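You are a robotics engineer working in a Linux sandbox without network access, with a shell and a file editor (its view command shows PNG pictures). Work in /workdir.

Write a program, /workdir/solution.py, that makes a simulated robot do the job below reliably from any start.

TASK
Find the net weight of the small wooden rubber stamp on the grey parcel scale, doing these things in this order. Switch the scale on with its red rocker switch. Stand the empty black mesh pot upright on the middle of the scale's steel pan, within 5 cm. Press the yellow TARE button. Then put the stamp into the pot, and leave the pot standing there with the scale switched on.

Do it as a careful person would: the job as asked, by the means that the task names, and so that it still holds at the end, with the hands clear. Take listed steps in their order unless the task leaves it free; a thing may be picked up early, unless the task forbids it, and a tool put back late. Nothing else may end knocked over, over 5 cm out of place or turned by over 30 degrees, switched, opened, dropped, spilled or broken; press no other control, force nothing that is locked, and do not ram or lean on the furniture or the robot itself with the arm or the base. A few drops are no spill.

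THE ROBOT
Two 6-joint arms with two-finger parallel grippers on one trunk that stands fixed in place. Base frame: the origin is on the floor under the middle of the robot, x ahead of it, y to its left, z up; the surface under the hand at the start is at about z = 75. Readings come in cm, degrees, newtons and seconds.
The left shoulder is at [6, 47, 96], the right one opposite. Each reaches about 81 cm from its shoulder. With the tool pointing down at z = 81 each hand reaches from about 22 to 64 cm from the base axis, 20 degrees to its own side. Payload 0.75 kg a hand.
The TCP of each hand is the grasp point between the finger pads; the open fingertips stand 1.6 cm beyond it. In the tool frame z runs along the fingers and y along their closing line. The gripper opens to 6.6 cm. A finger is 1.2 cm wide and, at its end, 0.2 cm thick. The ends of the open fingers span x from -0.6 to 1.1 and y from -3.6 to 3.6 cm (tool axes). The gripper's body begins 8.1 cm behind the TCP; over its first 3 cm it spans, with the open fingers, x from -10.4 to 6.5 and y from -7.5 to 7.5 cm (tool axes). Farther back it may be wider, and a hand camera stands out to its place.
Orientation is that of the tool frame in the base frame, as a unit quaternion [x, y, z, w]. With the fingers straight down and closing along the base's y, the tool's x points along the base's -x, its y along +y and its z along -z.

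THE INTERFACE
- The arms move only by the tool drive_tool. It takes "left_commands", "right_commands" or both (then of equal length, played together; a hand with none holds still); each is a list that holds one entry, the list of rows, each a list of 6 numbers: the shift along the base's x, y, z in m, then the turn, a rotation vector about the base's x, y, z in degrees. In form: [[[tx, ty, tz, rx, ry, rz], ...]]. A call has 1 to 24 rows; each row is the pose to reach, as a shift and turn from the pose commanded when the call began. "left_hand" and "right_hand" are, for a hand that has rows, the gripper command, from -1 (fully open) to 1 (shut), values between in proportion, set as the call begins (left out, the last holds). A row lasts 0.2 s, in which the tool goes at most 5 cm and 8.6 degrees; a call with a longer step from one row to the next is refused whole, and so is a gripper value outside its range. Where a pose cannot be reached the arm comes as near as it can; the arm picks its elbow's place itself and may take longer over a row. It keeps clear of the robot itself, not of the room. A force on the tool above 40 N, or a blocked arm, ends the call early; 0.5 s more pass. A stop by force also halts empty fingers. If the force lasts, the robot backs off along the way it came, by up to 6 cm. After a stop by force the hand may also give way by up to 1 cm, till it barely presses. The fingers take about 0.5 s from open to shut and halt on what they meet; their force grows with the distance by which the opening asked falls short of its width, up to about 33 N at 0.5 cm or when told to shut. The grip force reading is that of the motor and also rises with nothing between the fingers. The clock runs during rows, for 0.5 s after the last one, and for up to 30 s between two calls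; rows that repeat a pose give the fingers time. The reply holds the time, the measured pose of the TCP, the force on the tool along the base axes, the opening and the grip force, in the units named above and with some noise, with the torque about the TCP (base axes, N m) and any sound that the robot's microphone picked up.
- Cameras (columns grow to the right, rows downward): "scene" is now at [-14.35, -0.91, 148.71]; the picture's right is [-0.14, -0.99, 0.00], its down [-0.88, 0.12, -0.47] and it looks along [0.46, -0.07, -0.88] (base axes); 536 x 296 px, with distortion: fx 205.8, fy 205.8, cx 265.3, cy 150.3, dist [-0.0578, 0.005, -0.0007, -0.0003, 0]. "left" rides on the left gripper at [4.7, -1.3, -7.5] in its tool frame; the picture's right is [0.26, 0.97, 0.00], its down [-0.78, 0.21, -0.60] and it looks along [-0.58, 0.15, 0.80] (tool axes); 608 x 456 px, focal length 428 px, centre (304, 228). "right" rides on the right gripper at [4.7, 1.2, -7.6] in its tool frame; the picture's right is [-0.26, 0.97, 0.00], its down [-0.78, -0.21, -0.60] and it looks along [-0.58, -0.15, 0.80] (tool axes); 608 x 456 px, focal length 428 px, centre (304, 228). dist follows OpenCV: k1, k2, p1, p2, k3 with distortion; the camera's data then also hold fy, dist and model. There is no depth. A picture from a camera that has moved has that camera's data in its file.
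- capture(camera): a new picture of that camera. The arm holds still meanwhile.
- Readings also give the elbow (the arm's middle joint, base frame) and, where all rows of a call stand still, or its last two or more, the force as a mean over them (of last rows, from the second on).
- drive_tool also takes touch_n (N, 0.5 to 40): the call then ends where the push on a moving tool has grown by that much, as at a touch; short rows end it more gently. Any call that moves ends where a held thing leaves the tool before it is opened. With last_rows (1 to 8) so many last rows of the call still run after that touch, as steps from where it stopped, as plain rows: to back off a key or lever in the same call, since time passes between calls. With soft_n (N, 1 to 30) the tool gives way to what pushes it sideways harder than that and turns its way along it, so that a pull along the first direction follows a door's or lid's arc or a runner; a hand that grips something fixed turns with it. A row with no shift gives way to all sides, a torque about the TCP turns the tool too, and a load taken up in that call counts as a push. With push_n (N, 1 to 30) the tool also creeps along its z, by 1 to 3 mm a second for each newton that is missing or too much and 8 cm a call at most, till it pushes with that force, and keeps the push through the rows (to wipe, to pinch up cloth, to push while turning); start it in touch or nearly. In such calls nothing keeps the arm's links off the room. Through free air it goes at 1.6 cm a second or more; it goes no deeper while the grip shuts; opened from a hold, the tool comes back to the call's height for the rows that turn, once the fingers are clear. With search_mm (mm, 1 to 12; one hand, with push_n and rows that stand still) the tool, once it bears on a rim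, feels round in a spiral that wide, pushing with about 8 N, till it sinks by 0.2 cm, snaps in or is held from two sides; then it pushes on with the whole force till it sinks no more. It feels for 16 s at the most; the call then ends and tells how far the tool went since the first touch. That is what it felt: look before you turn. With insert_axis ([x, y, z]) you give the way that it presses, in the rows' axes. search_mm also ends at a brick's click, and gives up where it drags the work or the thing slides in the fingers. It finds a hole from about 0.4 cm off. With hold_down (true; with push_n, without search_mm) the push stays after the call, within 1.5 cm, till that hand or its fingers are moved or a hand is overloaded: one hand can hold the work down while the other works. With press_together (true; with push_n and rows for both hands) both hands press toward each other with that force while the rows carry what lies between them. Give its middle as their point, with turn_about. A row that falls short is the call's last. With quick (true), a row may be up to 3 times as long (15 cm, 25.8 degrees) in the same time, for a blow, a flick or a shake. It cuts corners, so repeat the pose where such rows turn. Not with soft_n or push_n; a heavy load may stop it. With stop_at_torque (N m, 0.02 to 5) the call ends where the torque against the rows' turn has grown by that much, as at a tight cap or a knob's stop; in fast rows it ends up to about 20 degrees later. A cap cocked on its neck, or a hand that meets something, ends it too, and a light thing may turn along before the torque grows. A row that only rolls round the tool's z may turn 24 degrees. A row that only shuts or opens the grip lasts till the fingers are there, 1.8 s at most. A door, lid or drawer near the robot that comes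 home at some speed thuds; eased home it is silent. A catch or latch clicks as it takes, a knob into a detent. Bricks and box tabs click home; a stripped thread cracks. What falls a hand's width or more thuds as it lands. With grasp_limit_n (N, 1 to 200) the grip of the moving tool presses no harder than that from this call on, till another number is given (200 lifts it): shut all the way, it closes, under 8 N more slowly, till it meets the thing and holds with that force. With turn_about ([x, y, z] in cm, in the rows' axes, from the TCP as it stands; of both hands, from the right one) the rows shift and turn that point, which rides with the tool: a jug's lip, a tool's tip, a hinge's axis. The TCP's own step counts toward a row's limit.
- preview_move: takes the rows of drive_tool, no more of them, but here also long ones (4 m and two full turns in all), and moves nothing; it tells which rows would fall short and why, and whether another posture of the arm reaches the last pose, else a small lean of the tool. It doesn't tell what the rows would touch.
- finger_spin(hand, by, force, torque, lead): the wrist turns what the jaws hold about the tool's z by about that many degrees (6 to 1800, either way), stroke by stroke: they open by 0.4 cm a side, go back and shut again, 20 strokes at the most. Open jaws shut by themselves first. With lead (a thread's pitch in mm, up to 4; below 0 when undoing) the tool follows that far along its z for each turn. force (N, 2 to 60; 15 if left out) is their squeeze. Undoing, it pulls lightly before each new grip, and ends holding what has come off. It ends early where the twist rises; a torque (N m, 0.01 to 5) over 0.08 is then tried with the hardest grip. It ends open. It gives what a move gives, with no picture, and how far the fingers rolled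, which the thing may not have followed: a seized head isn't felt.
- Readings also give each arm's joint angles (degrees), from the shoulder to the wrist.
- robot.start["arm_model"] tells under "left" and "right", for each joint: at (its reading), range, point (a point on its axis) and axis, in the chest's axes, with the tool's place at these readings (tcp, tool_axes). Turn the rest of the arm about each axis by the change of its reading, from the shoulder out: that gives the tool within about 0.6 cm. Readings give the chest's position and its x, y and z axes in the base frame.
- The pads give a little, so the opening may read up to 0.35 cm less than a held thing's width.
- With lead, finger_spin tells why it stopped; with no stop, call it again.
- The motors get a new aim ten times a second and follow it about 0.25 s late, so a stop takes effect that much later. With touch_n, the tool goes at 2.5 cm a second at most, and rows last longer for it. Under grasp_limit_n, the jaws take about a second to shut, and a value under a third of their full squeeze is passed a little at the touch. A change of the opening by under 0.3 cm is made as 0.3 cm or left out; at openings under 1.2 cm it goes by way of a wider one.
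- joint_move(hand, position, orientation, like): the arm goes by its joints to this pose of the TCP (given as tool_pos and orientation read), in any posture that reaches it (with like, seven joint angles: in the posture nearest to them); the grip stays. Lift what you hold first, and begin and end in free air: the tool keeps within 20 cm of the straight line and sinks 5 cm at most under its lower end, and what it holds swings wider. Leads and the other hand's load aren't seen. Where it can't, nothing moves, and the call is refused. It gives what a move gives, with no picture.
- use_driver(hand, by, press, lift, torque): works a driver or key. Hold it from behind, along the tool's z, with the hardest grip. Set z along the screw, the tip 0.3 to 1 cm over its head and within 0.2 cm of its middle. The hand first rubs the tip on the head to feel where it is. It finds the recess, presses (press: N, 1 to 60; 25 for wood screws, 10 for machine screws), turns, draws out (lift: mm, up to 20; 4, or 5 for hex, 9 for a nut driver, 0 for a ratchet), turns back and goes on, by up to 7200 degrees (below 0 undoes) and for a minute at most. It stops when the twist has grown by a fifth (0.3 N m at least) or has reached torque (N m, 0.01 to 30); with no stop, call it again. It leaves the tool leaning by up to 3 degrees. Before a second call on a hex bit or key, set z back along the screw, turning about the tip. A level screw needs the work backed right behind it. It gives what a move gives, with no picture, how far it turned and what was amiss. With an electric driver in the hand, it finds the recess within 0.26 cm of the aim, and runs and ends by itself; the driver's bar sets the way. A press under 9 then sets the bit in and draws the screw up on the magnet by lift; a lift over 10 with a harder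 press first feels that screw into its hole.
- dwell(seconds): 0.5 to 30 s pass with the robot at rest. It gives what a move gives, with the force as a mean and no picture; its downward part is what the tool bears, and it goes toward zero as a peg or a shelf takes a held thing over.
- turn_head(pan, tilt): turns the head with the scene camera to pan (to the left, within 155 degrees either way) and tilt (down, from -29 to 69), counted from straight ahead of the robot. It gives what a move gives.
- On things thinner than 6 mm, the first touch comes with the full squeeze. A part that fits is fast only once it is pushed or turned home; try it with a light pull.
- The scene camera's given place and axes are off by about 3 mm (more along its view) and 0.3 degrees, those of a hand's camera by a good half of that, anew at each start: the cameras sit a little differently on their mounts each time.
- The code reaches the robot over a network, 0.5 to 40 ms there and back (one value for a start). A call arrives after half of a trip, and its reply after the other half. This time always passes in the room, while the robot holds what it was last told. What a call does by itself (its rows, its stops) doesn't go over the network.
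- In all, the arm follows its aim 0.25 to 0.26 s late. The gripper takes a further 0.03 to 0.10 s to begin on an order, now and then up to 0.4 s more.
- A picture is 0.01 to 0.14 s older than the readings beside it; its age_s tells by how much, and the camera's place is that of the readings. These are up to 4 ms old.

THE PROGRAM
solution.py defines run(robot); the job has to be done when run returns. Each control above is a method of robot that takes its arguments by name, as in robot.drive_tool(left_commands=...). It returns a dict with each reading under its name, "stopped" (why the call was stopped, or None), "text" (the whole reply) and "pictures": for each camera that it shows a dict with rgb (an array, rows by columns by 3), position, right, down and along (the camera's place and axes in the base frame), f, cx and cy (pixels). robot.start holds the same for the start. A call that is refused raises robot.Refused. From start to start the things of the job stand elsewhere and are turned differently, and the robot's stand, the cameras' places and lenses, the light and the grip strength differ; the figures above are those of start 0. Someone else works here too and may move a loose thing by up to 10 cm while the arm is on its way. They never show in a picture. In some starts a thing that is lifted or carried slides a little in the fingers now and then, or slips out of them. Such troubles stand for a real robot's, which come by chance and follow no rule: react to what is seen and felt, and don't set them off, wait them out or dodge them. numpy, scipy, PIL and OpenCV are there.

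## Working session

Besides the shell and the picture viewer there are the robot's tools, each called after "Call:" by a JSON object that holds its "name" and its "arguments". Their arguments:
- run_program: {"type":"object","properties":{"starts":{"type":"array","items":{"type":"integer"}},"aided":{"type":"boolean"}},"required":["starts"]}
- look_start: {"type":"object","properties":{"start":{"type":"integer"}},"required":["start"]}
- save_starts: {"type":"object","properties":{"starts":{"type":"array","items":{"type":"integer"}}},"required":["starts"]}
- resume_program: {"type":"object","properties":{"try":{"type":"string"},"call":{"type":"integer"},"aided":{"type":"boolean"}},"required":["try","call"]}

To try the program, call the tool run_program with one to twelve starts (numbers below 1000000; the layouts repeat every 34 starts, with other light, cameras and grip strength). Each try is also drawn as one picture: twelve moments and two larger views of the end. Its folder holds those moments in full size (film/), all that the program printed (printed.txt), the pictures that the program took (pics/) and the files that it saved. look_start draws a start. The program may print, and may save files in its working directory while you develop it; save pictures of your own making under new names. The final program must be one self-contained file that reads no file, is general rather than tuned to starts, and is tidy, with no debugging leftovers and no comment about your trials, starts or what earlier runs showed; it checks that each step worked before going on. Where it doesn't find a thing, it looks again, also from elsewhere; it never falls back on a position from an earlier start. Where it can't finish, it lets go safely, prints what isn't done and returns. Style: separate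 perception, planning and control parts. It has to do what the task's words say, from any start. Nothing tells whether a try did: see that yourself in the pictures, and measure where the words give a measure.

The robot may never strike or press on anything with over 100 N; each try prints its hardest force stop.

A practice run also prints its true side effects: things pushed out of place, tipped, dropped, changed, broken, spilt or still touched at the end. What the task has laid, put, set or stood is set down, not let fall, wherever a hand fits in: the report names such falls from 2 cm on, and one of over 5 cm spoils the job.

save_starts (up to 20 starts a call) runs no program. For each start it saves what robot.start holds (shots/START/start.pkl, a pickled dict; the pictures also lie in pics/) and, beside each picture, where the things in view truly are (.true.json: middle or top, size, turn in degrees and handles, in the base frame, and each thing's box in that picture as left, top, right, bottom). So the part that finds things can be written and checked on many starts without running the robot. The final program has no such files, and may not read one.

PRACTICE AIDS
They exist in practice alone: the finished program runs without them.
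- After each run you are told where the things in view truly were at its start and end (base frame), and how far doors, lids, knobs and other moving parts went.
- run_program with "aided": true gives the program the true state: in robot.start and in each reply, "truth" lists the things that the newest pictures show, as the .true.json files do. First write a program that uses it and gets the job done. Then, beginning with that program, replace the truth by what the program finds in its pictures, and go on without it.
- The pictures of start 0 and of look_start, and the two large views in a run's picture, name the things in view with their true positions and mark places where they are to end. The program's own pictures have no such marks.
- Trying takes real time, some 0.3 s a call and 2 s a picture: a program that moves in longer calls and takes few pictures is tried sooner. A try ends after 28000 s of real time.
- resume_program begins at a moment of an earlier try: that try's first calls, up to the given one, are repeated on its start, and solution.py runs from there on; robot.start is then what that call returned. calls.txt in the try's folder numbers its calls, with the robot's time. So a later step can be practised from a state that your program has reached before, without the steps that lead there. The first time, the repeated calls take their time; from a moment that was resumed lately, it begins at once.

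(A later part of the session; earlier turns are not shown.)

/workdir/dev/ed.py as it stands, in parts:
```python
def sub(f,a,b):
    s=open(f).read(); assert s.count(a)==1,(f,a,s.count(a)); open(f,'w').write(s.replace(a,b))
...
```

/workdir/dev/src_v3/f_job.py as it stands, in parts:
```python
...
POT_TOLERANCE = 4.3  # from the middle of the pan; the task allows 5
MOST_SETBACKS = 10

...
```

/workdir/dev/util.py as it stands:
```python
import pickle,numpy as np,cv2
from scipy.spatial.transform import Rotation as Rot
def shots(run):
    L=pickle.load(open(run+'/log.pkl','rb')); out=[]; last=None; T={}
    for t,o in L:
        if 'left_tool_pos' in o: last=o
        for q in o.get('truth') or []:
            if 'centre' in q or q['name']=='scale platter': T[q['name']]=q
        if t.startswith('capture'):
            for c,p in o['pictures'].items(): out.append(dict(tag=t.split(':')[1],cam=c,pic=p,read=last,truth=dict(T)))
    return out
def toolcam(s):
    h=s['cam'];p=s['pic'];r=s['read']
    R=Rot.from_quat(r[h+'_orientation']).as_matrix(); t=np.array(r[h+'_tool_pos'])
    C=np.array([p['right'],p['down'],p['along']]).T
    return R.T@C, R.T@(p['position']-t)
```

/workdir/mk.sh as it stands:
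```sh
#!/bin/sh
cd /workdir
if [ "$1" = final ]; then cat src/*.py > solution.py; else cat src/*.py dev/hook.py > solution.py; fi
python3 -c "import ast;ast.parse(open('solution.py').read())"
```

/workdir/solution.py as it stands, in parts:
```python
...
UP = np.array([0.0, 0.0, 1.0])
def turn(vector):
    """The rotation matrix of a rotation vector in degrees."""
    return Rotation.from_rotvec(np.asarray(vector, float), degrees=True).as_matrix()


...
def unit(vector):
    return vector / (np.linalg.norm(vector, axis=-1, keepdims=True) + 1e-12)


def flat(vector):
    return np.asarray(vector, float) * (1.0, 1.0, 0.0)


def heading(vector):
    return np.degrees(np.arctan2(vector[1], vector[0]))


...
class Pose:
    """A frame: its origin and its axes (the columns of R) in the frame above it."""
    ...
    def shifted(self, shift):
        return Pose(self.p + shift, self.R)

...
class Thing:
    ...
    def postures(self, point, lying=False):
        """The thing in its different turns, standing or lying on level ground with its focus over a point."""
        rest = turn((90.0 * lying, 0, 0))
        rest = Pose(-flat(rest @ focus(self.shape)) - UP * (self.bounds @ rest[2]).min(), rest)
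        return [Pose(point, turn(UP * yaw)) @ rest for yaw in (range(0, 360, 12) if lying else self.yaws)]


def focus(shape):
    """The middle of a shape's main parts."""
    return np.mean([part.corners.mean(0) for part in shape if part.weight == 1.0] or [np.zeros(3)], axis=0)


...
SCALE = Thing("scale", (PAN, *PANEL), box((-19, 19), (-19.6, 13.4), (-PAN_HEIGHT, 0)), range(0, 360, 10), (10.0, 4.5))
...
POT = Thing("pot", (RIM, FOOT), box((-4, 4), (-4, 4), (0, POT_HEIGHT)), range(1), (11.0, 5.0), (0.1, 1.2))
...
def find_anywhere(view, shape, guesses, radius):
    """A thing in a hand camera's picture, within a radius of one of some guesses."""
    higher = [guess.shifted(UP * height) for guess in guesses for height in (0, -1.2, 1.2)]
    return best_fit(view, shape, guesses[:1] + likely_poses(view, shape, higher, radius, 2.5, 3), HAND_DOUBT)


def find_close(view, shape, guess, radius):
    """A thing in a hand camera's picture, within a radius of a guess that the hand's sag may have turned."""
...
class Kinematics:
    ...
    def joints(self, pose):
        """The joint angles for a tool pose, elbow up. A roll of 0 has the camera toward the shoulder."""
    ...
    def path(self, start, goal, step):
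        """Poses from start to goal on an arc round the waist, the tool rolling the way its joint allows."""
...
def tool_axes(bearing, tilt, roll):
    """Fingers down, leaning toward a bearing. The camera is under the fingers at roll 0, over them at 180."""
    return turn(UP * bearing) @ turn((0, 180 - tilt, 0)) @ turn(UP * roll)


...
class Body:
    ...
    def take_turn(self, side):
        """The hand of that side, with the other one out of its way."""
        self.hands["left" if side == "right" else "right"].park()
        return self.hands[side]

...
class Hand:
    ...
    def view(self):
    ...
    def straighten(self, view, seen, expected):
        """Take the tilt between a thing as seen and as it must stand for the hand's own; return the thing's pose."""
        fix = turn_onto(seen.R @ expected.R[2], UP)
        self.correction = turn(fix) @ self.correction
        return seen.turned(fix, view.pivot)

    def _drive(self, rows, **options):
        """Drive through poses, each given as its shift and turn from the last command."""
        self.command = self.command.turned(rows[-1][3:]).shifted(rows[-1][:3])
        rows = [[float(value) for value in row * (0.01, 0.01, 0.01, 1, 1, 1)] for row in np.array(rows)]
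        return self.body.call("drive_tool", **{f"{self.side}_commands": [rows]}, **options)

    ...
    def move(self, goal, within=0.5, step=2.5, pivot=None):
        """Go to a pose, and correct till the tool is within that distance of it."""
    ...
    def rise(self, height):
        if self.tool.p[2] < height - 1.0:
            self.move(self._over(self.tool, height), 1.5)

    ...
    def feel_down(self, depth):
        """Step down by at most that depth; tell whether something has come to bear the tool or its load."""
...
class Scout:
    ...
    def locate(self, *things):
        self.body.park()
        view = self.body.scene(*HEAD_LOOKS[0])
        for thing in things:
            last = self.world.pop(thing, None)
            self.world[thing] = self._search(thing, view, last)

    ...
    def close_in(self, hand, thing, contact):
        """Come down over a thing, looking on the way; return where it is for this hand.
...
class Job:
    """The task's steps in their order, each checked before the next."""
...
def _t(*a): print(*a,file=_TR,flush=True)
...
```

```bash
cd /workdir; cat src/f_job.py; cat dev/hook.py
```

```text
HEAD_LOOKS = ((0, 50), (20, 54), (-20, 54))
HAND_LOOKS = box((50, 33), (-25, 25, 0, -48, 48), (0,))
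SURE, LIKELY = 0.78, 0.6  # scores of a fit


class Scout:
    """Looks for the things, with the head and with the hands, and keeps the world up to date."""

    def __init__(self, body):
        self.body = body
        self.world = World()

    def locate(self, *things):
        self.body.park()
        view = self.body.scene(*HEAD_LOOKS[0])
        for thing in things:
            last = self.world.pop(thing, None)
            self.world[thing] = self._search(thing, view, last)

    def _search(self, thing, view, last):
        leads = []
        for look in HEAD_LOOKS:
            view = view if look == HEAD_LOOKS[0] else self.body.scene(*look)
            for fit in self._scene_fits(thing, view, last):
                if fit.score > SURE:
                    return fit.pose
                leads.append(fit)
        leads = [fit.pose.p for fit in sorted(leads, key=lambda fit: -fit.score)[:3] if fit.score > LIKELY]
        for point in [*leads, *HAND_LOOKS]:
            pose = self._search_from_above(thing, self.world.ground(point))
            if pose is not None:
                return pose
        raise Setback(f"the {thing.name} can't be found")

    def _scene_fits(self, thing, view, last):
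        """Fits of a thing in a scene picture: near its last place, then on the pan, then all over the bench."""
        if thing is SCALE:
            pose = find_scale(view, np.array([48.0, 0.0, BENCH_HEIGHT + PAN_HEIGHT]), 26)
            yield from [Fit(pose, {}, {}, 1.0)] if pose else []
            return
        near = [(self.world.ground(last.p), 3)] if last else []
        wide = [(self.world[SCALE].p, 22)] + [(np.array([45.0, y, BENCH_HEIGHT]), 26) for y in (-25, 25)]
        for areas in (near, wide):
            fits = [fit for middle, radius in areas
                    for fit in find_far(view, thing.shape, [Pose(middle, turn(UP * yaw)) for yaw in thing.yaws], radius)]
            yield from sorted((fit for fit in fits if np.linalg.norm(self.world.ground(fit.pose.p) - fit.pose.p) < 1),
                              key=lambda fit: -fit.score)

    def _search_from_above(self, thing, point):
        hand, _ = self.aim_camera(point, 33.0)
        view = hand.view()
        guess = Pose(point - flat(focus(thing.shape)) - thing.bounds[:, 2].min() * UP, np.eye(3))
        fit = find_close(view, thing.shape, guess, 15.0, thing.yaws)
        return hand.straighten(view, fit.pose, guess) if fit.score > 0.7 and fit.pose.lean < 10 else None

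    def aim_camera(self, point, distance, avoid=()):
        """Bring a hand's camera over a point; return the hand and its line of sight."""
        near = {side: hand.tool for side, hand in self.body.hands.items()}
        side, tool, sight = plan_look(self.body.arms, self.world, point, near, distance, avoid)
        hand = self.body.take_turn(side)
        hand.travel(tool, 1.0)
        return hand, sight

    def look_at(self, hand, thing, guess, radius):
        """A hand's view of a thing near a guess, the fit in that view, and where the thing is for this hand."""
        view = hand.view()
        for part in hand.load.thing.shape if hand.load else ():
            view.block((hand.tool @ hand.load.held)(part.corners), 6)
        fit = find_close(view, thing.shape, guess, radius)
        if fit.score < (0.4 if hand.load else LIKELY) or angle_between(fit.pose.R @ guess.R[2], UP) > 9:
            raise Setback(f"the {thing.name} isn't where it was seen")
        return view, fit, hand.straighten(view, fit.pose, guess)

    def close_in(self, hand, thing, contact):
        """Come down over a thing, looking on the way; return where it is for this hand.

        contact gives the tool's pose at the thing for a pose of the thing."""
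        pose = self.world[thing]
        high, low = thing.looks
        hand.travel(contact(pose).shifted(UP * high), 0.8)
        pose = self.look_at(hand, thing, pose, 3.5)[2]
        for _ in range(4):
            if np.linalg.norm(flat(contact(pose).p - hand.tool.p)) > 2.5:
                hand.move(contact(pose).shifted(UP * high), 0.8)
            else:
                hand.move(contact(pose).shifted(UP * low), 0.25)
            pose = self.look_at(hand, thing, pose, 2.0)[2]
            if np.linalg.norm(contact(pose).p + UP * low - hand.tool.p) < 0.8:
                return pose
        raise Setback(f"the hand doesn't settle over the {thing.name}")

    def check_load(self, hand):
        """See whether and how a hand still holds its thing."""
        load = hand.load
        if hand.opening < load.thing.widths[0]:
            raise Setback(f"the {load.thing.name} has slipped out of the fingers")
        fit = find_held(hand.view(), load.thing.shape, hand.tool, load.held)
        if fit:
            load.held = hand.tool.inverse @ fit.pose

    def read_scale(self):
        """What the display shows, as read_digits tells it; where glare hides it, it is seen from elsewhere."""
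        sights, texts = [], []
        for _ in range(4):
            hand, sight = self.aim_camera(self.world[SCALE](DISPLAY.mean(0)), 22.0, sights)
            sights.append(sight)
            view, fit, _ = self.look_at(hand, SCALE, self.world[SCALE], 3.5)
            text = read_display(view, fit.pose)
            if text or text == "" and text in texts:
                return text
            texts.append(text)
        return None

    def stamp_is_in_pot(self):
        for _ in range(2):
            pot = self.world[POT]
            hand, _ = self.aim_camera(pot((0, 0, POT_HEIGHT)), 20.0)
            view, fit, _ = self.look_at(hand, POT, pot, 3.5)
            share = wood_in_pot(view, fit.pose)
            if share is not None:
                return share > 0.04
        raise Setback("the pot's floor can't be seen")


class Handler:
    """Presses, picks up and sets down."""

    def __init__(self, body, scout):
        self.body, self.scout, self.world = body, scout, scout.world

    def press(self, spot):
        """Press a spot of the scale's panel with the shut fingers; tell whether it clicked."""
        side, axes = plan_press(self.body.arms, self.world, self.world[SCALE](spot))
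        hand = self.body.take_turn(side)
        point = self.scout.close_in(hand, SCALE, lambda scale: pressing_pose(scale(spot), axes))(spot)
        contact = pressing_pose(point, axes)
        hand.grip(0)
        hand.move(contact.shifted(UP * 1.0), 0.12, 1.0, point)
        clicked = hand.push(2.5)
        hand.move(contact.shifted(UP * 6.0), 1.5)
        hand.grip(FULL_OPENING)
        return clicked

    def pick_up(self, hand, thing, grip):
        """Grip a thing and lift it to carrying height."""
        pose = self.scout.close_in(hand, thing, grip)
        hand.move(grip(pose), 0.15, 1.5)
        pose = self.scout.look_at(hand, thing, pose, 1.0)[2]
        hand.move(grip(pose), 0.15, 1.5)
        held = hand.tool.inverse @ pose
        hand.grip(0)
        if not thing.widths[0] < hand.opening < thing.widths[1]:
            raise Setback(f"the fingers have missed the {thing.name}")
        hand.load = Load(thing, held, pose.p)
        hand.move(hand.tool.shifted(UP * (self.world[SCALE].p[2] + CARRY_HEIGHT - pose.p[2])), 1.0, 2.0)
        self.scout.check_load(hand)

    def hold_at(self, hand, point, within, step=2.0):
        """Carry the load till it is upright with its foot at a point."""
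        hand.move(plan_hold(hand.arm, hand.load.held, point, hand.roll_sign), within, step, point)
        self.scout.check_load(hand)

    def set_down(self, hand, point):
        self.hold_at(hand, point + CARRY_HEIGHT * UP, 0.5)
        self.hold_at(hand, point + 1.5 * UP, 0.25)
        if not hand.feel_down(4.0):
            raise Setback(f"nothing bears the {hand.load.thing.name}")
        self.let_go(hand, 3.6)

    def lower_into_pot(self, hand):
        """Bring the stamp over the pot, lower it to the pot's floor and let it go."""
        pot, load = self.world[POT], hand.load
        over_rim = UP * (POT_HEIGHT + 1.0)
        inward = unit(flat(hand.arm.shoulder - pot.p))
        entry = plan_hold(hand.arm, load.held, pot.p + over_rim, hand.roll_sign)
        hand.move(entry.shifted(10.5 * inward + CARRY_HEIGHT * UP - over_rim), 1.0, 2.0)
        hand.move(entry.shifted(10.5 * inward + 0.7 * UP), 1.0, 2.0)
        for back in (4.0, 0.0, 0.0):
            self.hold_at(hand, pot.p + over_rim + back * (inward + 0.2 * UP), 0.15 + 0.2 * back)
            pot = self.scout.look_at(hand, POT, pot, 2.5)[2]
        entry = plan_hold(hand.arm, load.held, pot.p + over_rim, hand.roll_sign)
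        low, gap = plan_lowering(hand.arm, pot, entry, load.held, hand.opening)
        hand.move(entry.shifted(UP * -3.0), 0.15, 0.7, pot.p + over_rim - 3 * UP)
        pot = self.scout.look_at(hand, POT, pot, 1.0)[2]
        self.scout.check_load(hand)
        low, gap = plan_lowering(hand.arm, pot, entry, load.held, hand.opening)
        hand.move(low.shifted(UP * 1.5), 0.2, 0.8)
        hand.feel_down(hand.tool.p[2] - low.p[2] + gap + 1.0)
        if hand.tool.p[2] > low.p[2] + 1.2:
            raise Setback("the stamp doesn't go down into the pot")
        self.let_go(hand, 0.6)

    def let_go(self, hand, by):
        hand.grip(hand.opening + by)
        hand.load = None
        hand.rise(hand.tool.p[2] + 6.0)
        hand.grip(FULL_OPENING)

    def put_back(self, hand):
        """Stand a hand's load where it came from."""
        load = hand.load
        foot = (hand.tool @ load.held).p
        clear = self.world[SCALE].p[2] + CARRY_HEIGHT + POT_HEIGHT * (load.thing is STAMP)
        hand.rise(hand.tool.p[2] + clear - foot[2])
        above = flat(load.origin) + UP * clear
        hand.move(plan_hold(hand.arm, load.held, above, hand.roll_sign), 1.0, 2.0)
        self.set_down(hand, load.origin)

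    def free_hands(self):
        """After a setback: set down what is held, and draw back with open fingers."""
        for hand in self.body.hands.values():
            if hand.load and hand.opening > hand.load.thing.widths[0]:
                try:
                    self.put_back(hand)
                except Setback:
                    hand.feel_down(hand.tool.p[2] - BENCH_HEIGHT)
                    self.let_go(hand, 0.6)
            hand.load = None
            hand.grip(max(hand.opening, 3.2))
            hand.rise(BENCH_HEIGHT + TRAVEL_HEIGHT)
            hand.grip(FULL_OPENING)


POT_TOLERANCE = 4.3  # from the middle of the pan; the task allows 5
MOST_SETBACKS = 3


class Job:
    """The task's steps in their order, each checked before the next."""

    def __init__(self, robot):
        self.body = Body(robot)
        self.scout = Scout(self.body)
        self.handler = Handler(self.body, self.scout)
        self.world = self.scout.world
        self.switched_on = self.tared = self.stamp_lifted = self.stamp_in_pot = False
        self.weight = None
        self.drift = np.zeros(3)  # how far from its aim the hand has stood the pot

    def open_steps(self):
        steps = ((self.switched_on, self.switch_on, "switching the scale on"),
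                 (self.world.pot_offset < POT_TOLERANCE, self.stand_pot, "standing the pot on the middle of the pan"),
                 (self.tared, self.tare, "pressing TARE"),
                 (self.stamp_in_pot, self.put_stamp, "putting the stamp into the pot"))
        return [(step, name) for done, step, name in steps if not done]

    def switch_on(self):
        clicked = self.handler.press(ROCKER_ON)
        text = self.scout.read_scale()
        if text == "" or text is None and not clicked:
            raise Setback("the display stays dark")
        self.switched_on = True

    def stand_pot(self):
        world, body = self.world, self.body
        hand = body.take_turn(body.nearest_side(world[POT].p))
        if not self.stamp_lifted:
            self.scout.locate(STAMP)
        spot = plan_spot(body.arms, world[SCALE], hand.side, body.nearest_side(world[STAMP].p))
        grips = [partial(wall_grip, wall=wall) for wall in (-1, 1)]
        self.handler.pick_up(hand, POT, plan_transfer(hand.arm, world, POT, grips, spot + CARRY_HEIGHT * UP))
        self.handler.set_down(hand, spot - self.drift)
        self.scout.locate(SCALE, POT)
        if np.linalg.norm(world[POT].p - spot) < 4.0:
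            self.drift += flat(world[POT].p - spot)
        if world.pot_offset >= POT_TOLERANCE:
            raise Setback("the pot stands too far from the middle of the pan")

    def tare(self):
        clicked = self.handler.press(TARE)
        text = self.scout.read_scale()
        self.switched_on = text != ""
        if text != "0" and not (text is None and clicked):
            raise Setback("the display doesn't show 0")
        self.tared = True

    def put_stamp(self):
        world, body = self.world, self.body
        if not (self.stamp_lifted and self.scout.stamp_is_in_pot()):
            self.scout.locate(STAMP)
            hand = body.take_turn(body.nearest_side(world[STAMP].p))
            grip = plan_transfer(hand.arm, world, STAMP, [knob_grip], world[POT].p + UP * (POT_HEIGHT + 1.0))
            self.handler.pick_up(hand, STAMP, grip)
            self.stamp_lifted = True
            self.handler.lower_into_pot(hand)
            if not self.scout.stamp_is_in_pot():
                raise Setback("the stamp isn't in the pot")
        self.stamp_in_pot = True
        self.weight = self.scout.read_scale()

    def run(self):
        setbacks = 0
        while setbacks < MOST_SETBACKS:
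            try:
                if setbacks and self.unsettled:
                    self.handler.free_hands()
                self.unsettled = False
                self.scout.locate(SCALE, POT)
                if not self.open_steps():
                    break
                self.open_steps()[0][0]()
            except Setback as setback:
                print(f"Setback: {setback}.")
                setbacks, self.unsettled = setbacks + 1, True
        else:
            self.handler.free_hands()
            self.body.park()
        for _, name in self.open_steps():
            print(f"Not done: {name}.")
        if self.weight:
            print(f"The stamp's net weight is {self.weight} g.")


def run(robot):
    Job(robot).run()


# ---- dev hook ----
import pickle as _pk, traceback as _tb, os as _os, time as _time
np.set_printoptions(precision=2,suppress=True,linewidth=200)
_LOG=[]; _N=[0]; _ROB=[None]; _TR=open('trace.txt','w')
def _t(*a): print(*a,file=_TR,flush=True)
_print=print
def print(*a,**k):
    _print(*a,**k)
    if 'file' not in k: _print('PRINT',*a,file=_TR,flush=True)
class _Rob:
    def __init__(s,r): s._r=r; s.start=r.start; s.Refused=r.Refused; s.n=0; s.truth={}
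    def __getattr__(s,name):
        f=getattr(s._r,name)
        def g(**k):
            o=f(**k); s.n+=1
            oo=dict(o)
            if 'pictures' in oo: oo['pictures']={c:{a:b for a,b in p.items() if a!='rgb'} for c,p in oo['pictures'].items()}
            _LOG.append((name,k,oo))
            for q in o.get('truth') or []:
                if 'centre' in q or q['name']=='scale platter': s.truth[q['name']]=q
            if name=='drive_tool':
                h='left' if 'left_commands' in k else 'right'; rows=k[h+'_commands'][0]
                ex=[l for l in o['text'].split('\n') if not l.startswith(('left_','right_','chest','head pan','time','left joints','right joints'))]
                _t(' #%d t=%.1f %s n=%d d=%s'%(s.n,o['time'],h[0],len(rows),np.array(rows[-1][:3])*100),'g=%.2f'%k[h+'_hand'] if h+'_hand' in k else '','->',o[h+'_tool_pos'],'F',o[h+'_wrist_force'],'op',o[h+'_opening'],o[h+'_grasp_force'],'e%.0f'%(o[h+'_joint angles'][3]-11.3),o['stopped'] or '',*ex)
            return o
        return g
def _overlay(view,shape,fit,tag):
    _N[0]+=1; name='fit%03d_%s'%(_N[0],shape[-1].name)
    im=np.clip(view.rgb,0,255).astype(np.uint8).copy(); im[view.blocked>0]=im[view.blocked>0]//2+np.uint8([40,0,0])
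    for part,P,Nn in outline(view,shape,fit.pose,6):
        for u in view.project(fit.pose(P)):
            if abs(u).max()<5000: cv2.circle(im,tuple(int(round(a)) for a in u),1 if im.shape[0]>400 else 0,(255,0,255),-1)
    cv2.putText(im,'%s %s %.2f'%(name,tag,fit.score),(3,im.shape[0]-6),0,.5,(255,255,0),1)
    cv2.imwrite(name+'.jpg',im[...,::-1],[1,85])
    tr=_ROB[0].truth.get({'foot':'pen pot','knob':'rubber stamp','display':'scale platter'}.get(shape[-1].name))
    _t(name,tag,'#%d'%_ROB[0].n,'score %.2f'%fit.score,' '.join('%s %.2f/%.2f'%(k,fit.support[k],fit.visible[k]) for k in fit.support),'p',fit.pose.p,'lean %.1f'%fit.pose.lean,('true %s tilt %s'%(tr.get('centre',tr.get('top')),tr.get('tilt')) if tr else ''))
    return name
_depth=[0]
def _wrap(fn,pick=lambda r:r):
    def g(view,shape,*a,**k):
        _depth[0]+=1
        try: r=fn(view,shape,*a,**k)
        finally: _depth[0]-=1
        if _depth[0]==0 and shape[-1].name in('foot','knob','display') and pick(r) is not None:
            name=_overlay(view,shape,pick(r),fn.__name__)
            pl=lambda x: ('Pose',x.p,x.R) if isinstance(x,Pose) else ('Doubt',x.across,x.up,x.yaw,x.aim) if isinstance(x,Doubt) else [pl(y) for y in x] if isinstance(x,list) else x
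            _pk.dump(dict(fn=fn.__name__,rgb=view.rgb.astype(np.uint8),blocked=np.packbits(view.blocked),cam=pl(view.camera),pivot=view.pivot,focal=view.focal,centre=view.centre,dist=view.distortion,shape=shape[-1].name,args=[pl(x) for x in a],result=pl(pick(r).pose),score=pick(r).score),open(name+'.pkl','wb'))
        return r
    return g
fit_shape=_wrap(fit_shape); find_close=_wrap(find_close); find_far=_wrap(find_far,lambda r:r[0] if r else None)
for _n in ('find_held','find_anywhere'):
    if _n in globals(): globals()[_n]=_wrap(globals()[_n])
def _quiet(fn):
    def g(*a,**k):
        _depth[0]+=1
        try: return fn(*a,**k)
        finally: _depth[0]-=1
    return g
find_scale=_quiet(find_scale)
_rd=read_display
def read_display(view,scale):
    r=_rd(view,scale); im,sh=display_image(view,scale); np.save('lcd%03d.npy'%_N[0],im); _t('LCD',repr(r),'shown %.2f'%sh); return r
_st=Hand.straighten
def _straighten(self,*a,**k):
    r=_st(self,*a,**k); _t('   -> p',r.p,'correction',turn_vector(self.correction),'tilt %.0f'%(180-self.tool.lean),'q',np.round(self.arm.joints(self.reading))); return r
Hand.straighten=_straighten
_si=Setback.__init__
def _sinit(self,*a):
    _t('SETBACK',*a); _si(self,*a)
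Setback.__init__=_sinit
_wp=wood_in_pot
def wood_in_pot(*a):
    r=_wp(*a); _t('WOOD',r); return r
_pl=plan_lowering
def plan_lowering(arm,pot,entry,held,op):
    low,gap=_pl(arm,pot,entry,held,op); _t('LOWERING gap %.1f lean %.0f tilt %.0f->%.0f z %.2f'%(gap,(low@held).lean,180-entry.lean,180-low.lean,low.p[2])); return low,gap
_cl=Scout.check_load
def _check(self,hand):
    h=hand.load.held; _cl(self,hand); n=hand.load.held; _t('   HELD',n.p,'moved',n.p-h.p,'turned',turn_vector(n.R@h.R.T))
Scout.check_load=_check
_lo=Scout.locate
def _locate(self,*things):
    _depth[0]+=1
    try: _lo(self,*things)
    finally: _depth[0]-=1
    for th in things:
        tr=_ROB[0].truth.get({'pot':'pen pot','stamp':'rubber stamp','scale':'scale platter'}[th.name]) or {}
        _t('LOCATED',th.name,self.world[th].p,'lean %.0f yaw %.0f'%(self.world[th].lean,heading(self.world[th].R[:,0])),'true',tr.get('centre',tr.get('top')),tr.get('tilt'),tr.get('yaw'))
Scout.locate=_locate
_sf=Scout._scene_fits
def _fits(self,thing,view,last):
    for f in _sf(self,thing,view,last):
        if thing is not SCALE: _t('   scene',thing.name,'%.2f'%f.score,f.pose.p)
        yield f
Scout._scene_fits=_fits
_run=run
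def run(robot):
    _ROB[0]=_Rob(robot); _resume(_ROB[0]); t0=_time.process_time()
    try: _run(_ROB[0])
    except Exception:
        print(_tb.format_exc()[-900:])
    finally:
        _t('cpu %.0f'%(_time.process_time()-t0))
        _pk.dump(_LOG,open('calls.pkl','wb'))
_pu=Hand.push
def _push(self,depth):
    r=_pu(self,depth); _t('PUSH',r); return r
Hand.push=_push

_AM={'left': {'at': [49.96, 5.97, 0.0, 81.76, 0.03, 92.92, 49.93], 'range': [[-175.0, 175.0], [-104.0, 70.0], [0.0, 0.0], [2.0, 178.0], [-175.0, 175.0], [-105.0, 126.0], [-175.0, 175.0]], 'point': [[6.0, 47.0, -4.81], [6.0, 47.0, 0.0], [6.0, 47.0, 0.0], [11.82, 40.07, 29.22], [24.67, 24.77, 30.01], [31.1, 17.12, 30.4], [31.02, 17.21, 19.93]], 'axis': [[0.0, 0.0, -1.0], [0.7656, 0.6433, 0.0], [0.0, 0.0, 0.0], [0.7656, 0.6433, 0.0], [-0.6428, 0.765, -0.0395], [0.7656, 0.6433, -0.0006], [0.0078, -0.0085, 0.9999]], 'slides': [False, False, False, False, False, False, False], 'tcp': [30.95, 17.29, 10.43], 'tool_axes': [[-1.0, -0.0002, 0.007], [-0.0001, 1.0, 0.0085], [-0.007, 0.0085, -0.9999]]}, 'right': {'at': [50.92, 11.62, 0.0, 80.1, -0.04, 89.1, 50.86], 'range': [[-175.0, 175.0], [-104.0, 70.0], [0.0, 0.0], [2.0, 178.0], [-175.0, 175.0], [-105.0, 126.0], [-175.0, 175.0]], 'point': [[6.0, -47.0, -4.8], [6.0, -47.0, 0.0], [6.0, -47.0, 0.0], [13.49, -37.78, 28.19], [26.09, -22.26, 27.59], [32.39, -14.5, 27.29], [32.3, -14.62, 16.81]], 'axis': [[0.0, 0.0, 1.0], [-0.7763, 0.6304, 0.0], [0.0, 0.0, 0.0], [-0.7763, 0.6304, 0.0], [0.6301, 0.776, -0.0299], [-0.7763, 0.6304, -0.0007], [-0.0085, -0.0115, -0.9999]], 'slides': [False, False, False, False, False, False, False], 'tcp': [32.23, -14.73, 7.31], 'tool_axes': [[-1.0, -0.0002, 0.0077], [-0.0003, 0.9999, -0.0115], [-0.0077, -0.0115, -0.9999]]}}
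def _resume(r):
    if 'left' in r.start.get('pictures',{}) and 'right' in r.start['pictures'] and 'arm_model' in r.start and r.start['time']<1: return
    r.drive_tool(left_commands=[[[0.]*6]*5],right_commands=[[[0.]*6]*5],left_hand=-1,right_hand=-1)
    pics={c:r.capture(camera=c)['pictures'][c] for c in('left','right')}
    o=r.capture(camera='scene'); pics['scene']=o['pictures']['scene']
    r.start={**r.start,**o,'pictures':pics}; r.start.setdefault('arm_model',_AM)
```

```bash
cd /workdir; cat dev/x2.py; cat dev/ed.py; cat dev/sm.sh; cat dev/lib.py; cat dev/c24.py; ls runs | tail -20; tail -40 runs/018*/trace.txt | cut -c1-220
```

```text
def _run(robot):
    job=Job(robot); body=job.body; scout=job.scout
    scout.locate(SCALE)
    tr=robot.truth['pen pot']; c=np.array(tr['centre']); ax=unit(c-(48,-29.5,79))
    pose=Pose(c-4.9*ax,turn(UP*(heading(ax)+90))@turn((90,0,0)))
    hand=body.take_turn('right')
    def grip(p): return Pose(p((0,0,3.8))+UP*(2.26+1.6), tool_axes(heading(-p.R[:,2]),0,180))
    _t('q',hand.arm.joints(grip(pose)))
    scout.world[POT]=pose
    pose=scout.close_in(hand,POT,grip)
    hand.move(grip(pose).shifted(UP*1.0),.15,1.5)
    _t('FEEL',hand.feel_down(2.5))
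    hand.grip(0)
    hand.view(); _t(robot.truth['pen pot'])
    for k in range(3):
        hand.move(hand.tool.shifted(UP*1.2),.5,1.); hand.view(); _t(robot.truth['pen pot'])
def sub(f,a,b):
    s=open(f).read(); assert s.count(a)==1,(f,a,s.count(a)); open(f,'w').write(s.replace(a,b))
def cut(f,a,b,new=''):
    s=open(f).read(); i=s.index(a); j=s.index(b,i) if b else len(s); open(f,'w').write(s[:i]+new+s[j:])
A,S,V,P,H,J=['/workdir/src/'+n+'.py' for n in('a_head','b_shapes','c_vision','d_plan','e_hand','f_job')]
#!/bin/sh
# summary of a run prefix
for d in /workdir/runs/$1_start*; do echo "== $(basename $d) $(grep -c '^ #' $d/trace.txt) drives; $(tail -1 $d/trace.txt)"; grep -n 'SETBACK\|stopped in\|LOWERING\|Traceback\|Error\|out of reach\|LCD\|PUSH\|thud' $d/trace.txt | sed 's/stopped in row.*/STOP/; s/stops so far.*N//' | cut -c1-150 | tr '\n' '|' ; echo; done
import sys,os; sys.path.insert(0,'/workdir/dev')
from util import *
import glob as _g
exec(compile(''.join(open(f).read() for f in sorted(_g.glob('/workdir/src/*.py'))),'src','exec'))
np.set_printoptions(precision=2,suppress=True,linewidth=200)
def toolpose(s):
    h=s['cam'];r=s['read']; return Pose(np.array(r[h+'_tool_pos']),Rot.from_quat(r[h+'_orientation']).as_matrix())
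def hview(s,mask=True):
    T=toolpose(s); v=View(s['pic'],pivot=T.p); op=s['read'][s['cam']+'_opening']
    if mask:
        for sg in(-1,1): v.block(T(finger(sg,op)),12); v.block(T(finger_root(sg,op)),12)
    return v
def truepose(T,name):
    if name=='scale': t=T['scale platter']; return Pose(np.array(t['top']),turn(UP*t['yaw']))
    t=T['pen pot' if name=='pot' else 'rubber stamp']; return Pose(np.array(t['centre'][:2]+[t['foot_top_z'][0]]),turn(UP*t['yaw']))
def draw(v,shape,pose,im=None,col=(255,0,255),k=1):
    if im is None:
        im=v.rgb.astype(np.uint8).copy(); im[v.blocked>0]=im[v.blocked>0]//2+np.uint8([50,0,0])
        if k!=1: im=cv2.resize(im,None,fx=k,fy=k,interpolation=cv2.INTER_CUBIC)
    for part,P,N in outline(v,shape,pose,5):
        for u,n in zip(v.project(pose(P)),N):
            u=(u+.5)*k-.5
            if abs(u).max()<5000: cv2.circle(im,tuple(np.round(u).astype(int)),1,col,-1)
    return im
def save(ims,out='m0.png',cols=4,scale=1.):
    h=max(i.shape[0] for i in ims);w=max(i.shape[1] for i in ims); cols=min(cols,len(ims))
    W=np.zeros((h*((len(ims)+cols-1)//cols),w*cols,3),np.uint8)
    for k,i in enumerate(ims): W[(k//cols)*h:(k//cols)*h+i.shape[0],(k%cols)*w:(k%cols)*w+i.shape[1]]=i
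    cv2.imwrite('/workdir/'+out,cv2.resize(W,None,fx=scale,fy=scale,interpolation=cv2.INTER_AREA)[...,::-1])
def startshots(s):
    import json
    d=pickle.load(open(f'/workdir/shots/{s}/start.pkl','rb')); T={}
    for c in ['scene','left','right']:
        for t in json.load(open(f'/workdir/shots/{s}/pics/000_{c}.true.json'))['things']:
            if 'centre' in t or t['name']=='scale platter': T[t['name']]=t
    return {c:dict(cam=c,pic=d['pictures'][c],read=d,truth=T,tag='start') for c in d['pictures']}
def loadfit(f):
    d=pickle.load(open(f,'rb'))
    un=lambda x: Pose(x[1],x[2]) if isinstance(x,tuple) and x and isinstance(x[0],str) and x[0]=='Pose' else Doubt(*x[1:]) if isinstance(x,tuple) and x and isinstance(x[0],str) and x[0]=='Doubt' else [un(y) for y in x] if isinstance(x,list) else x
    v=View(dict(rgb=d['rgb'],f=d['focal'][0],fy=d['focal'][1],cx=d['centre'][0]+.5,cy=d['centre'][1]+.5,dist=d['dist']),un(d['cam']),d['pivot'])
    v.blocked=np.unpackbits(d['blocked'])[:v.blocked.size].reshape(v.blocked.shape).copy()
    d['args']=[un(a) for a in d['args']]; d['result']=un(d['result']); d['view']=v
    return d
from lib import *
import glob,time
ims=[]
def darkness(v,pot): return [round(float(sample(v.image("black",.6),v.project(pot(lathe((1,z),(2,z),(3,z))))[None]).mean())) for z in (.5,9.8)]
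for r in ('016_start41','017_start79'):
    th=POT if '41' in r else STAMP
    for f in sorted(glob.glob(f'/workdir/runs/{r}/view*.pkl')):
        d=loadfit(f); v=d['view']; tr=d['truth']['pen pot' if th is POT else 'rubber stamp']; c=np.array(tr['centre']); g=flat(c)+75*UP+(1.3,-1.1,0)
        out=[]
        for lying in (False,True):
            t=time.time()
            if 'scene' in f: fits=find_far(v,th.shape,th.postures(g,lying),26); fit=fits[0]
            else: fit=find_anywhere(v,th.shape,th.postures(g,lying),8)
            out.append('%.2f %s z%s t%.0f'%(fit.score,fit.pose((0,0,th.bounds[:,2].max()/2))-c,fit.pose.R[:,2],time.time()-t))
        if th is POT:
            fl=fit.pose.turned(180*UP,fit.pose((0,0,4.9)))
            f2=fit_shape(v,th.shape,fl,Doubt(0.7, 0.1, 15.0), (2, 2), 1.5) if 'scene' in f else fit_shape(v,th.shape,fl,HAND_DOUBT)
            out.append('flip %.2f dark %s'%(f2.score,darkness(v,fit.pose)))
        print(f[-17:],*out,[round(x.score,2) for x in fits[1:]] if 'scene' in f else '')
        if 'scene' not in f: ims.append(draw(v,th.shape,fit.pose))
save(ims,cols=4,scale=.62)
014_start42
014_start43
014_start44
014_start47
014_start49
015_start68
015_start69
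015_start70
015_start71
015_start72
015_start73
015_start74
015_start75
015_start76
015_start77
015_start78
015_start79
016_start41
017_start79
018_start41
 #1 t=122.0 l n=5 d=[0. 0. 0.] g=-1.00 -> [29.1, 44.04, 106.42] F [-2.7, 0.4, -3.5] op 6.57 0.1 e102 
LOCATED scale [44.11 -3.53 80.77] lean 0 yaw -174 true [44.2, -3.9, 80.8] None -174.0
q [ 26.84  42.06  79.84  -0.    58.1  -79.99]
 #6 t=128.4 r n=24 d=[13.69 11.42 -7.32]  -> [42.05, -33.04, 99.51] F [-13.4, -5.1, -3.8] op 6.59 0.1 e82 
 #7 t=131.3 r n=12 d=[ 4.09  6.53 -2.97]  -> [46.43, -26.51, 96.48] F [-7.3, -4.1, 0.6] op 6.59 0.1 e67 
 #8 t=132.6 r n=4 d=[ 0.29  0.1  -3.41]  -> [46.79, -26.16, 93.46] F [0.4, 2.0, 6.1] op 6.59 0.1 e71 
fit001_foot find_close #9 score 0.64 rim 0.77/1.00 foot 0.00/0.00 p [ 48.74 -30.42  78.47] lean 88.4 true [46.7, -25.2, 79.0] tilt 90
   -> p [ 47.9  -31.2   78.62] correction [-3.02  3.24  0.  ] tilt 5 q [ 27.  34.  71.   0.  76. -80.]
 #10 t=135.1 r n=7 d=[-0.49 -1.6  -6.28]  -> [46.21, -27.73, 86.91] F [4.2, 2.7, 5.8] op 6.59 0.1 e85 
 #11 t=136.6 r n=5 d=[0.43 0.13 1.56]  -> [46.22, -27.8, 87.04] F [-3.0, -0.9, -8.0] op 6.59 0.1 e85 
 #12 t=138.2 r n=5 d=[0.31 0.17 0.45]  -> [46.43, -27.7, 87.13] F [3.9, 2.2, -6.5] op 6.59 0.0 e84 
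fit002_foot find_close #13 score 0.68 rim 0.76/1.00 foot 0.58/0.42 p [ 48.14 -30.87  78.73] lean 89.4 true [46.7, -25.2, 79.0] tilt 90
   -> p [ 48.63 -30.76  78.81] correction [-2.27 -0.1  -0.07] tilt 3 q [ 25.  34.  84.   2.  58. -88.]
 #14 t=140.2 r n=5 d=[ 0.39  0.26 -0.8 ]  -> [47.14, -27.26, 87.98] F [-15.4, -6.2, -1.1] op 6.59 0.1 e79 
fit003_foot find_close #15 score 0.66 rim 0.76/1.00 foot 0.43/0.25 p [ 48.71 -30.87  78.81] lean 89.7 true [46.7, -25.2, 79.0] tilt 90
   -> p [ 48.72 -30.91  78.83] correction [-2.52 -0.19 -0.07] tilt 0 q [ 25.  36.  79.   2.  64. -89.]
 #16 t=142.5 r n=7 d=[-0.1  -0.25 -4.58]  -> [47.25, -27.49, 83.68] F [-6.5, -3.5, 2.1] op 6.59 0.1 e82 
 #17 t=143.7 r n=3 d=[-0.11 -0.05 -0.45]  -> [47.23, -27.5, 83.37] F [2.8, 1.7, 4.9] op 6.59 0.1 e82 
 #18 t=144.8 r n=3 d=[ 0.01  0.01 -0.25]  -> [47.25, -27.49, 83.18] F [3.4, 1.7, 6.5] op 6.59 0.0 e82 
 #19 t=146.0 r n=3 d=[ 0.    0.   -0.25]  -> [47.22, -27.46, 82.84] F [-1.4, 0.4, 5.4] op 6.59 0.0 e82 
 #20 t=147.1 r n=3 d=[ 0.02 -0.02 -0.25]  -> [47.23, -27.53, 82.68] F [-1.1, 0.0, 6.6] op 6.59 0.1 e82 
 #21 t=148.2 r n=3 d=[ 0.01  0.02 -0.25]  -> [47.28, -27.51, 82.66] F [-1.0, -0.6, 10.4] op 6.59 0.1 e82 
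 #22 t=149.4 r n=3 d=[-0.02  0.01 -0.25]  -> [47.35, -27.45, 82.61] F [2.9, 1.8, 13.2] op 6.59 0.0 e82 
FEEL True
 #23 t=150.7 r n=3 d=[0. 0. 0.] g=1.00 -> [47.35, -27.46, 82.6] F [0.3, -0.1, 15.7] op 6.52 31.5 e82 
{'name': 'pen pot', 'centre': [46.7, -25.2, 79.0], 'size': [8.0, 8.0, 9.8], 'yaw': 17.0, 'tilt': 90, 'foot_top_z': [73.3, 84.6]}
 #25 t=152.8 r n=4 d=[0.5  0.21 2.75]  -> [47.69, -27.37, 84.59] F [-0.3, -0.5, 1.5] op 0.0 24.7 e82 stopped in row 4 (right hand): the held thing left the tool; the commanded pose is now the measured one stopped in row 
SETBACK a force has stopped the right arm
PRINT Traceback (most recent call last):
  File "solution.py", line 1450, in run
    try: _run(_ROB[0])
         ~~~~^^^^^^^^^
  File "solution.py", line 1483, in _run
    hand.move(hand.tool.shifted(UP*1.2),.5,1.); hand.view(); _t(robot.truth['pen pot'])
    ~~~~~~~~~^^^^^^^^^^^^^^^^^^^^^^^^^^^^^^^^^
  File "solution.py", line 958, in move
    raise Setback(f"a force has stopped the {self.side} arm")
<run_path>.Setback: a force has stopped the right arm

cpu 2
```

```bash
cd /workdir; python3 - <<'E'
import sys; sys.path.insert(0,'dev')
from ed import *
sub(J,'MOST_SETBACKS = 3','MOST_SETBACKS = 10')
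sub(J,'''        guess = Pose(point - flat(focus(thing.shape)) - thing.bounds[:, 2].min() * UP, np.eye(3))
        fit = find_close(view, thing.shape, guess, 15.0, thing.yaws)
        return hand.straighten(view, fit.pose, guess) if fit.score > 0.7 and fit.pose.lean < 10 else None
''','''        guesses = thing.postures(point)
        fit = find_anywhere(view, thing.shape, guesses, 15.0)
        return hand.straighten(view, fit.pose, guesses[0]) if fit.score > 0.7 and fit.pose.lean < 10 else None
''')
E
cp -r src dev/src_v4
cat > dev/x3.py <<'E'
def _run(robot):
    job=Job(robot); body=job.body; scout=job.scout
    scout.locate(SCALE)
    tr=robot.truth['pen pot']; c=np.array(tr['centre']); ax=unit(c-(48,-29.5,79))
    pose=Pose(c-4.9*ax,turn(UP*(heading(ax)+90))@turn((90,0,0)))
    hand=body.take_turn('right')
    def grip(p): return Pose(p((0,0,4.4))+UP*(2.26+1.6), tool_axes(heading(-p.R[:,2]),0,180))
    scout.world[POT]=pose
    pose=scout.close_in(hand,POT,grip)
    hand.move(grip(pose).shifted(UP*1.0),.15,1.5)
    _t('FEEL',hand.feel_down(2.5))
    hand.grip(0)
    hand.view(); _t(robot.truth['pen pot'])
    for k in range(3):
        r=hand._drive([np.array([0,-.1*j,0,0,0,3.*j]) for j in range(1,11)]); hand.view(); _t(robot.truth['pen pot'],hand.arm.joints(hand.reading))
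    hand.grip(6.6); hand.view(); _t(robot.truth['pen pot'])
    hand.rise(95); hand.view(); _t(robot.truth['pen pot'])
    robot.dwell(seconds=3); hand.view(); _t(robot.truth['pen pot'])
E
./mk.sh; cat dev/x3.py >> solution.py
```

```text
(no output)
```

Call:
{"name": "resume_program", "arguments": {"try": "014_start41", "call": 70, "aided": true}}

```text
start 41: the program ran to its end; ended at 164 s after 34 calls; force stops 0; side effects: pen pot tipped; picture: runs/019_start41/film.png
truly, at the start (base frame, cm): scale switch middle [29.9, 11.1, 79.5], turned to -8.0 degrees (shut -8.0, open 8.0); pen pot middle [57.2, -31.2, 79.9], turned -174.0 degrees; scale platter top [44.2, -3.9, 80.8], turned -174.0 degrees; tare button middle [36.3, 11.8, 79.5], slid to -0.0 (shut 0.0, open 0.3); rubber stamp middle [53.2, 29.4, 78.7], turned 112.0 degrees; parcel scale middle [43.9, -0.9, 77.9], turned -174.0 degrees
truly, at the end (base frame, cm): scale switch middle [29.8, 11.1, 79.5], turned to 8.0 degrees (shut -8.0, open 8.0); pen pot middle [46.7, -30.3, 79.0], turned 105.0 degrees; scale platter top [44.2, -3.9, 80.8], turned -174.0 degrees; tare button middle [36.3, 11.8, 79.5], slid to -0.0 (shut 0.0, open 0.3); rubber stamp middle [53.2, 29.4, 78.7], turned 112.0 degrees; pen pot top [51.1, -29.1, 79.0], turned 105.0 degrees; sleeve offcut middle [68.5, -35.9, 74.7], turned -90.0 degrees; parcel scale middle [43.9, -0.9, 77.9], turned -174.0 degrees; sleeve offcut middle [67.1, -49.4, 74.7], turned -90.0 degrees; marker pen middle [45.0, 50.0, 75.9], turned -90.0 degrees; sleeve offcut middle [63.2, -54.8, 75.0], turned -89.0 degrees; sleeve offcut middle [60.5, -61.0, 75.1], turned -90.0 degrees; sleeve offcut middle [64.9, -59.5, 74.7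], turned -90.0 degrees; used tape roll middle [87.0, -15.0, 78.3], turned -90.0 degrees; tape hub middle [87.0, -15.0, 77.6], turned to 0.0 degrees (shut 0.0, open 360.0); pressure roller middle [83.7, -7.2, 78.3], turned to 0.0 degrees (shut 0.0, open 360.0)
truly, parts that move: scale switch turns from -8 (shut) to 8 (open) degrees: -8 at the start, -8 to 8 on the way, 8 at the end; tare button slides from 0 (shut) to 3 (open) mm: -0 at the start, -0 to -0 on the way, -0 at the end; pressure roller turns from 0 (shut) to 360 (open) degrees: 0 at the start, 0 to 0 on the way, 0 at the end; tape hub turns from 0 (shut) to 360 (open) degrees: 0 at the start, 0 to 0 on the way, 0 at the end
```

```bash
cd /workdir; tail -18 runs/019*/trace.txt | cut -c1-220
```

```text
 #18 t=145.0 r n=3 d=[ 0.08  0.02 -0.25]  -> [47.85, -26.6, 82.64] F [1.7, 1.9, 6.3] op 6.59 0.2 e75 
 #19 t=146.2 r n=3 d=[-0.07 -0.04 -0.25]  -> [47.87, -26.59, 82.61] F [-1.5, -1.5, 8.6] op 6.59 0.0 e75 
 #20 t=147.3 r n=3 d=[-0.08 -0.04 -0.25]  -> [47.81, -26.61, 82.56] F [7.7, 4.6, 13.1] op 6.59 0.3 e75 
FEEL True
 #21 t=148.6 r n=3 d=[0. 0. 0.] g=1.00 -> [47.81, -26.61, 82.56] F [2.8, 2.7, 15.1] op 6.52 31.8 e75 
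{'name': 'pen pot', 'centre': [47.0, -25.0, 79.0], 'size': [8.0, 8.0, 9.8], 'yaw': 19.0, 'tilt': 90, 'foot_top_z': [73.3, 84.6]}
 #23 t=151.2 r n=10 d=[ 0. -1.  0.]  -> [47.89, -27.18, 83.07] F [2.7, 3.5, 19.9] op 5.93 26.5 e75 
{'name': 'pen pot', 'centre': [46.4, -26.0, 79.0], 'size': [8.0, 8.0, 9.8], 'yaw': 44.0, 'tilt': 90, 'foot_top_z': [73.4, 84.6]} [  24.67   44.42   75.18    1.69   63.74 -116.35]
 #25 t=153.8 r n=10 d=[ 0. -1.  0.]  -> [47.85, -28.19, 83.09] F [7.0, 6.4, 20.7] op 5.93 32.6 e76 
{'name': 'pen pot', 'centre': [46.0, -27.9, 79.0], 'size': [8.0, 8.0, 9.8], 'yaw': 75.0, 'tilt': 90, 'foot_top_z': [73.4, 84.6]} [  24.67   43.88   76.14   -1.18   63.73 -145.7 ]
 #27 t=157.3 r n=10 d=[ 0. -1.  0.]  -> [48.63, -29.52, 84.56] F [-3.8, -1.6, 7.3] op 0.0 25.7 e79 stopped in row 10 (right hand): the held thing left the tool; the commanded pose is now the measured one stopped in row 1
{'name': 'pen pot', 'centre': [46.6, -29.8, 79.0], 'size': [8.0, 8.0, 9.8], 'yaw': 105.0, 'tilt': 90, 'foot_top_z': [73.4, 84.5]} [  23.96   40.72   78.56   -4.39   61.   -174.99]
 #29 t=158.9 r n=3 d=[0. 0. 0.] g=-1.00 -> [48.58, -29.43, 84.57] F [-8.0, -3.8, 2.5] op 6.55 0.2 e79 
{'name': 'pen pot', 'centre': [46.7, -30.3, 79.0], 'size': [8.0, 8.0, 9.8], 'yaw': 105.0, 'tilt': 90, 'foot_top_z': [73.4, 84.6]}
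 #31 t=160.9 r n=7 d=[ 0.21  0.1  11.95]  -> [48.74, -29.23, 94.72] F [-0.4, -2.1, -8.0] op 6.55 0.0 e69 
{'name': 'pen pot', 'centre': [46.7, -30.3, 79.0], 'size': [8.0, 8.0, 9.8], 'yaw': 105.0, 'tilt': 90, 'foot_top_z': [73.4, 84.6]}
{'name': 'pen pot', 'centre': [46.7, -30.3, 79.0], 'size': [8.0, 8.0, 9.8], 'yaw': 105.0, 'tilt': 90, 'foot_top_z': [73.4, 84.6]}
cpu 2
```

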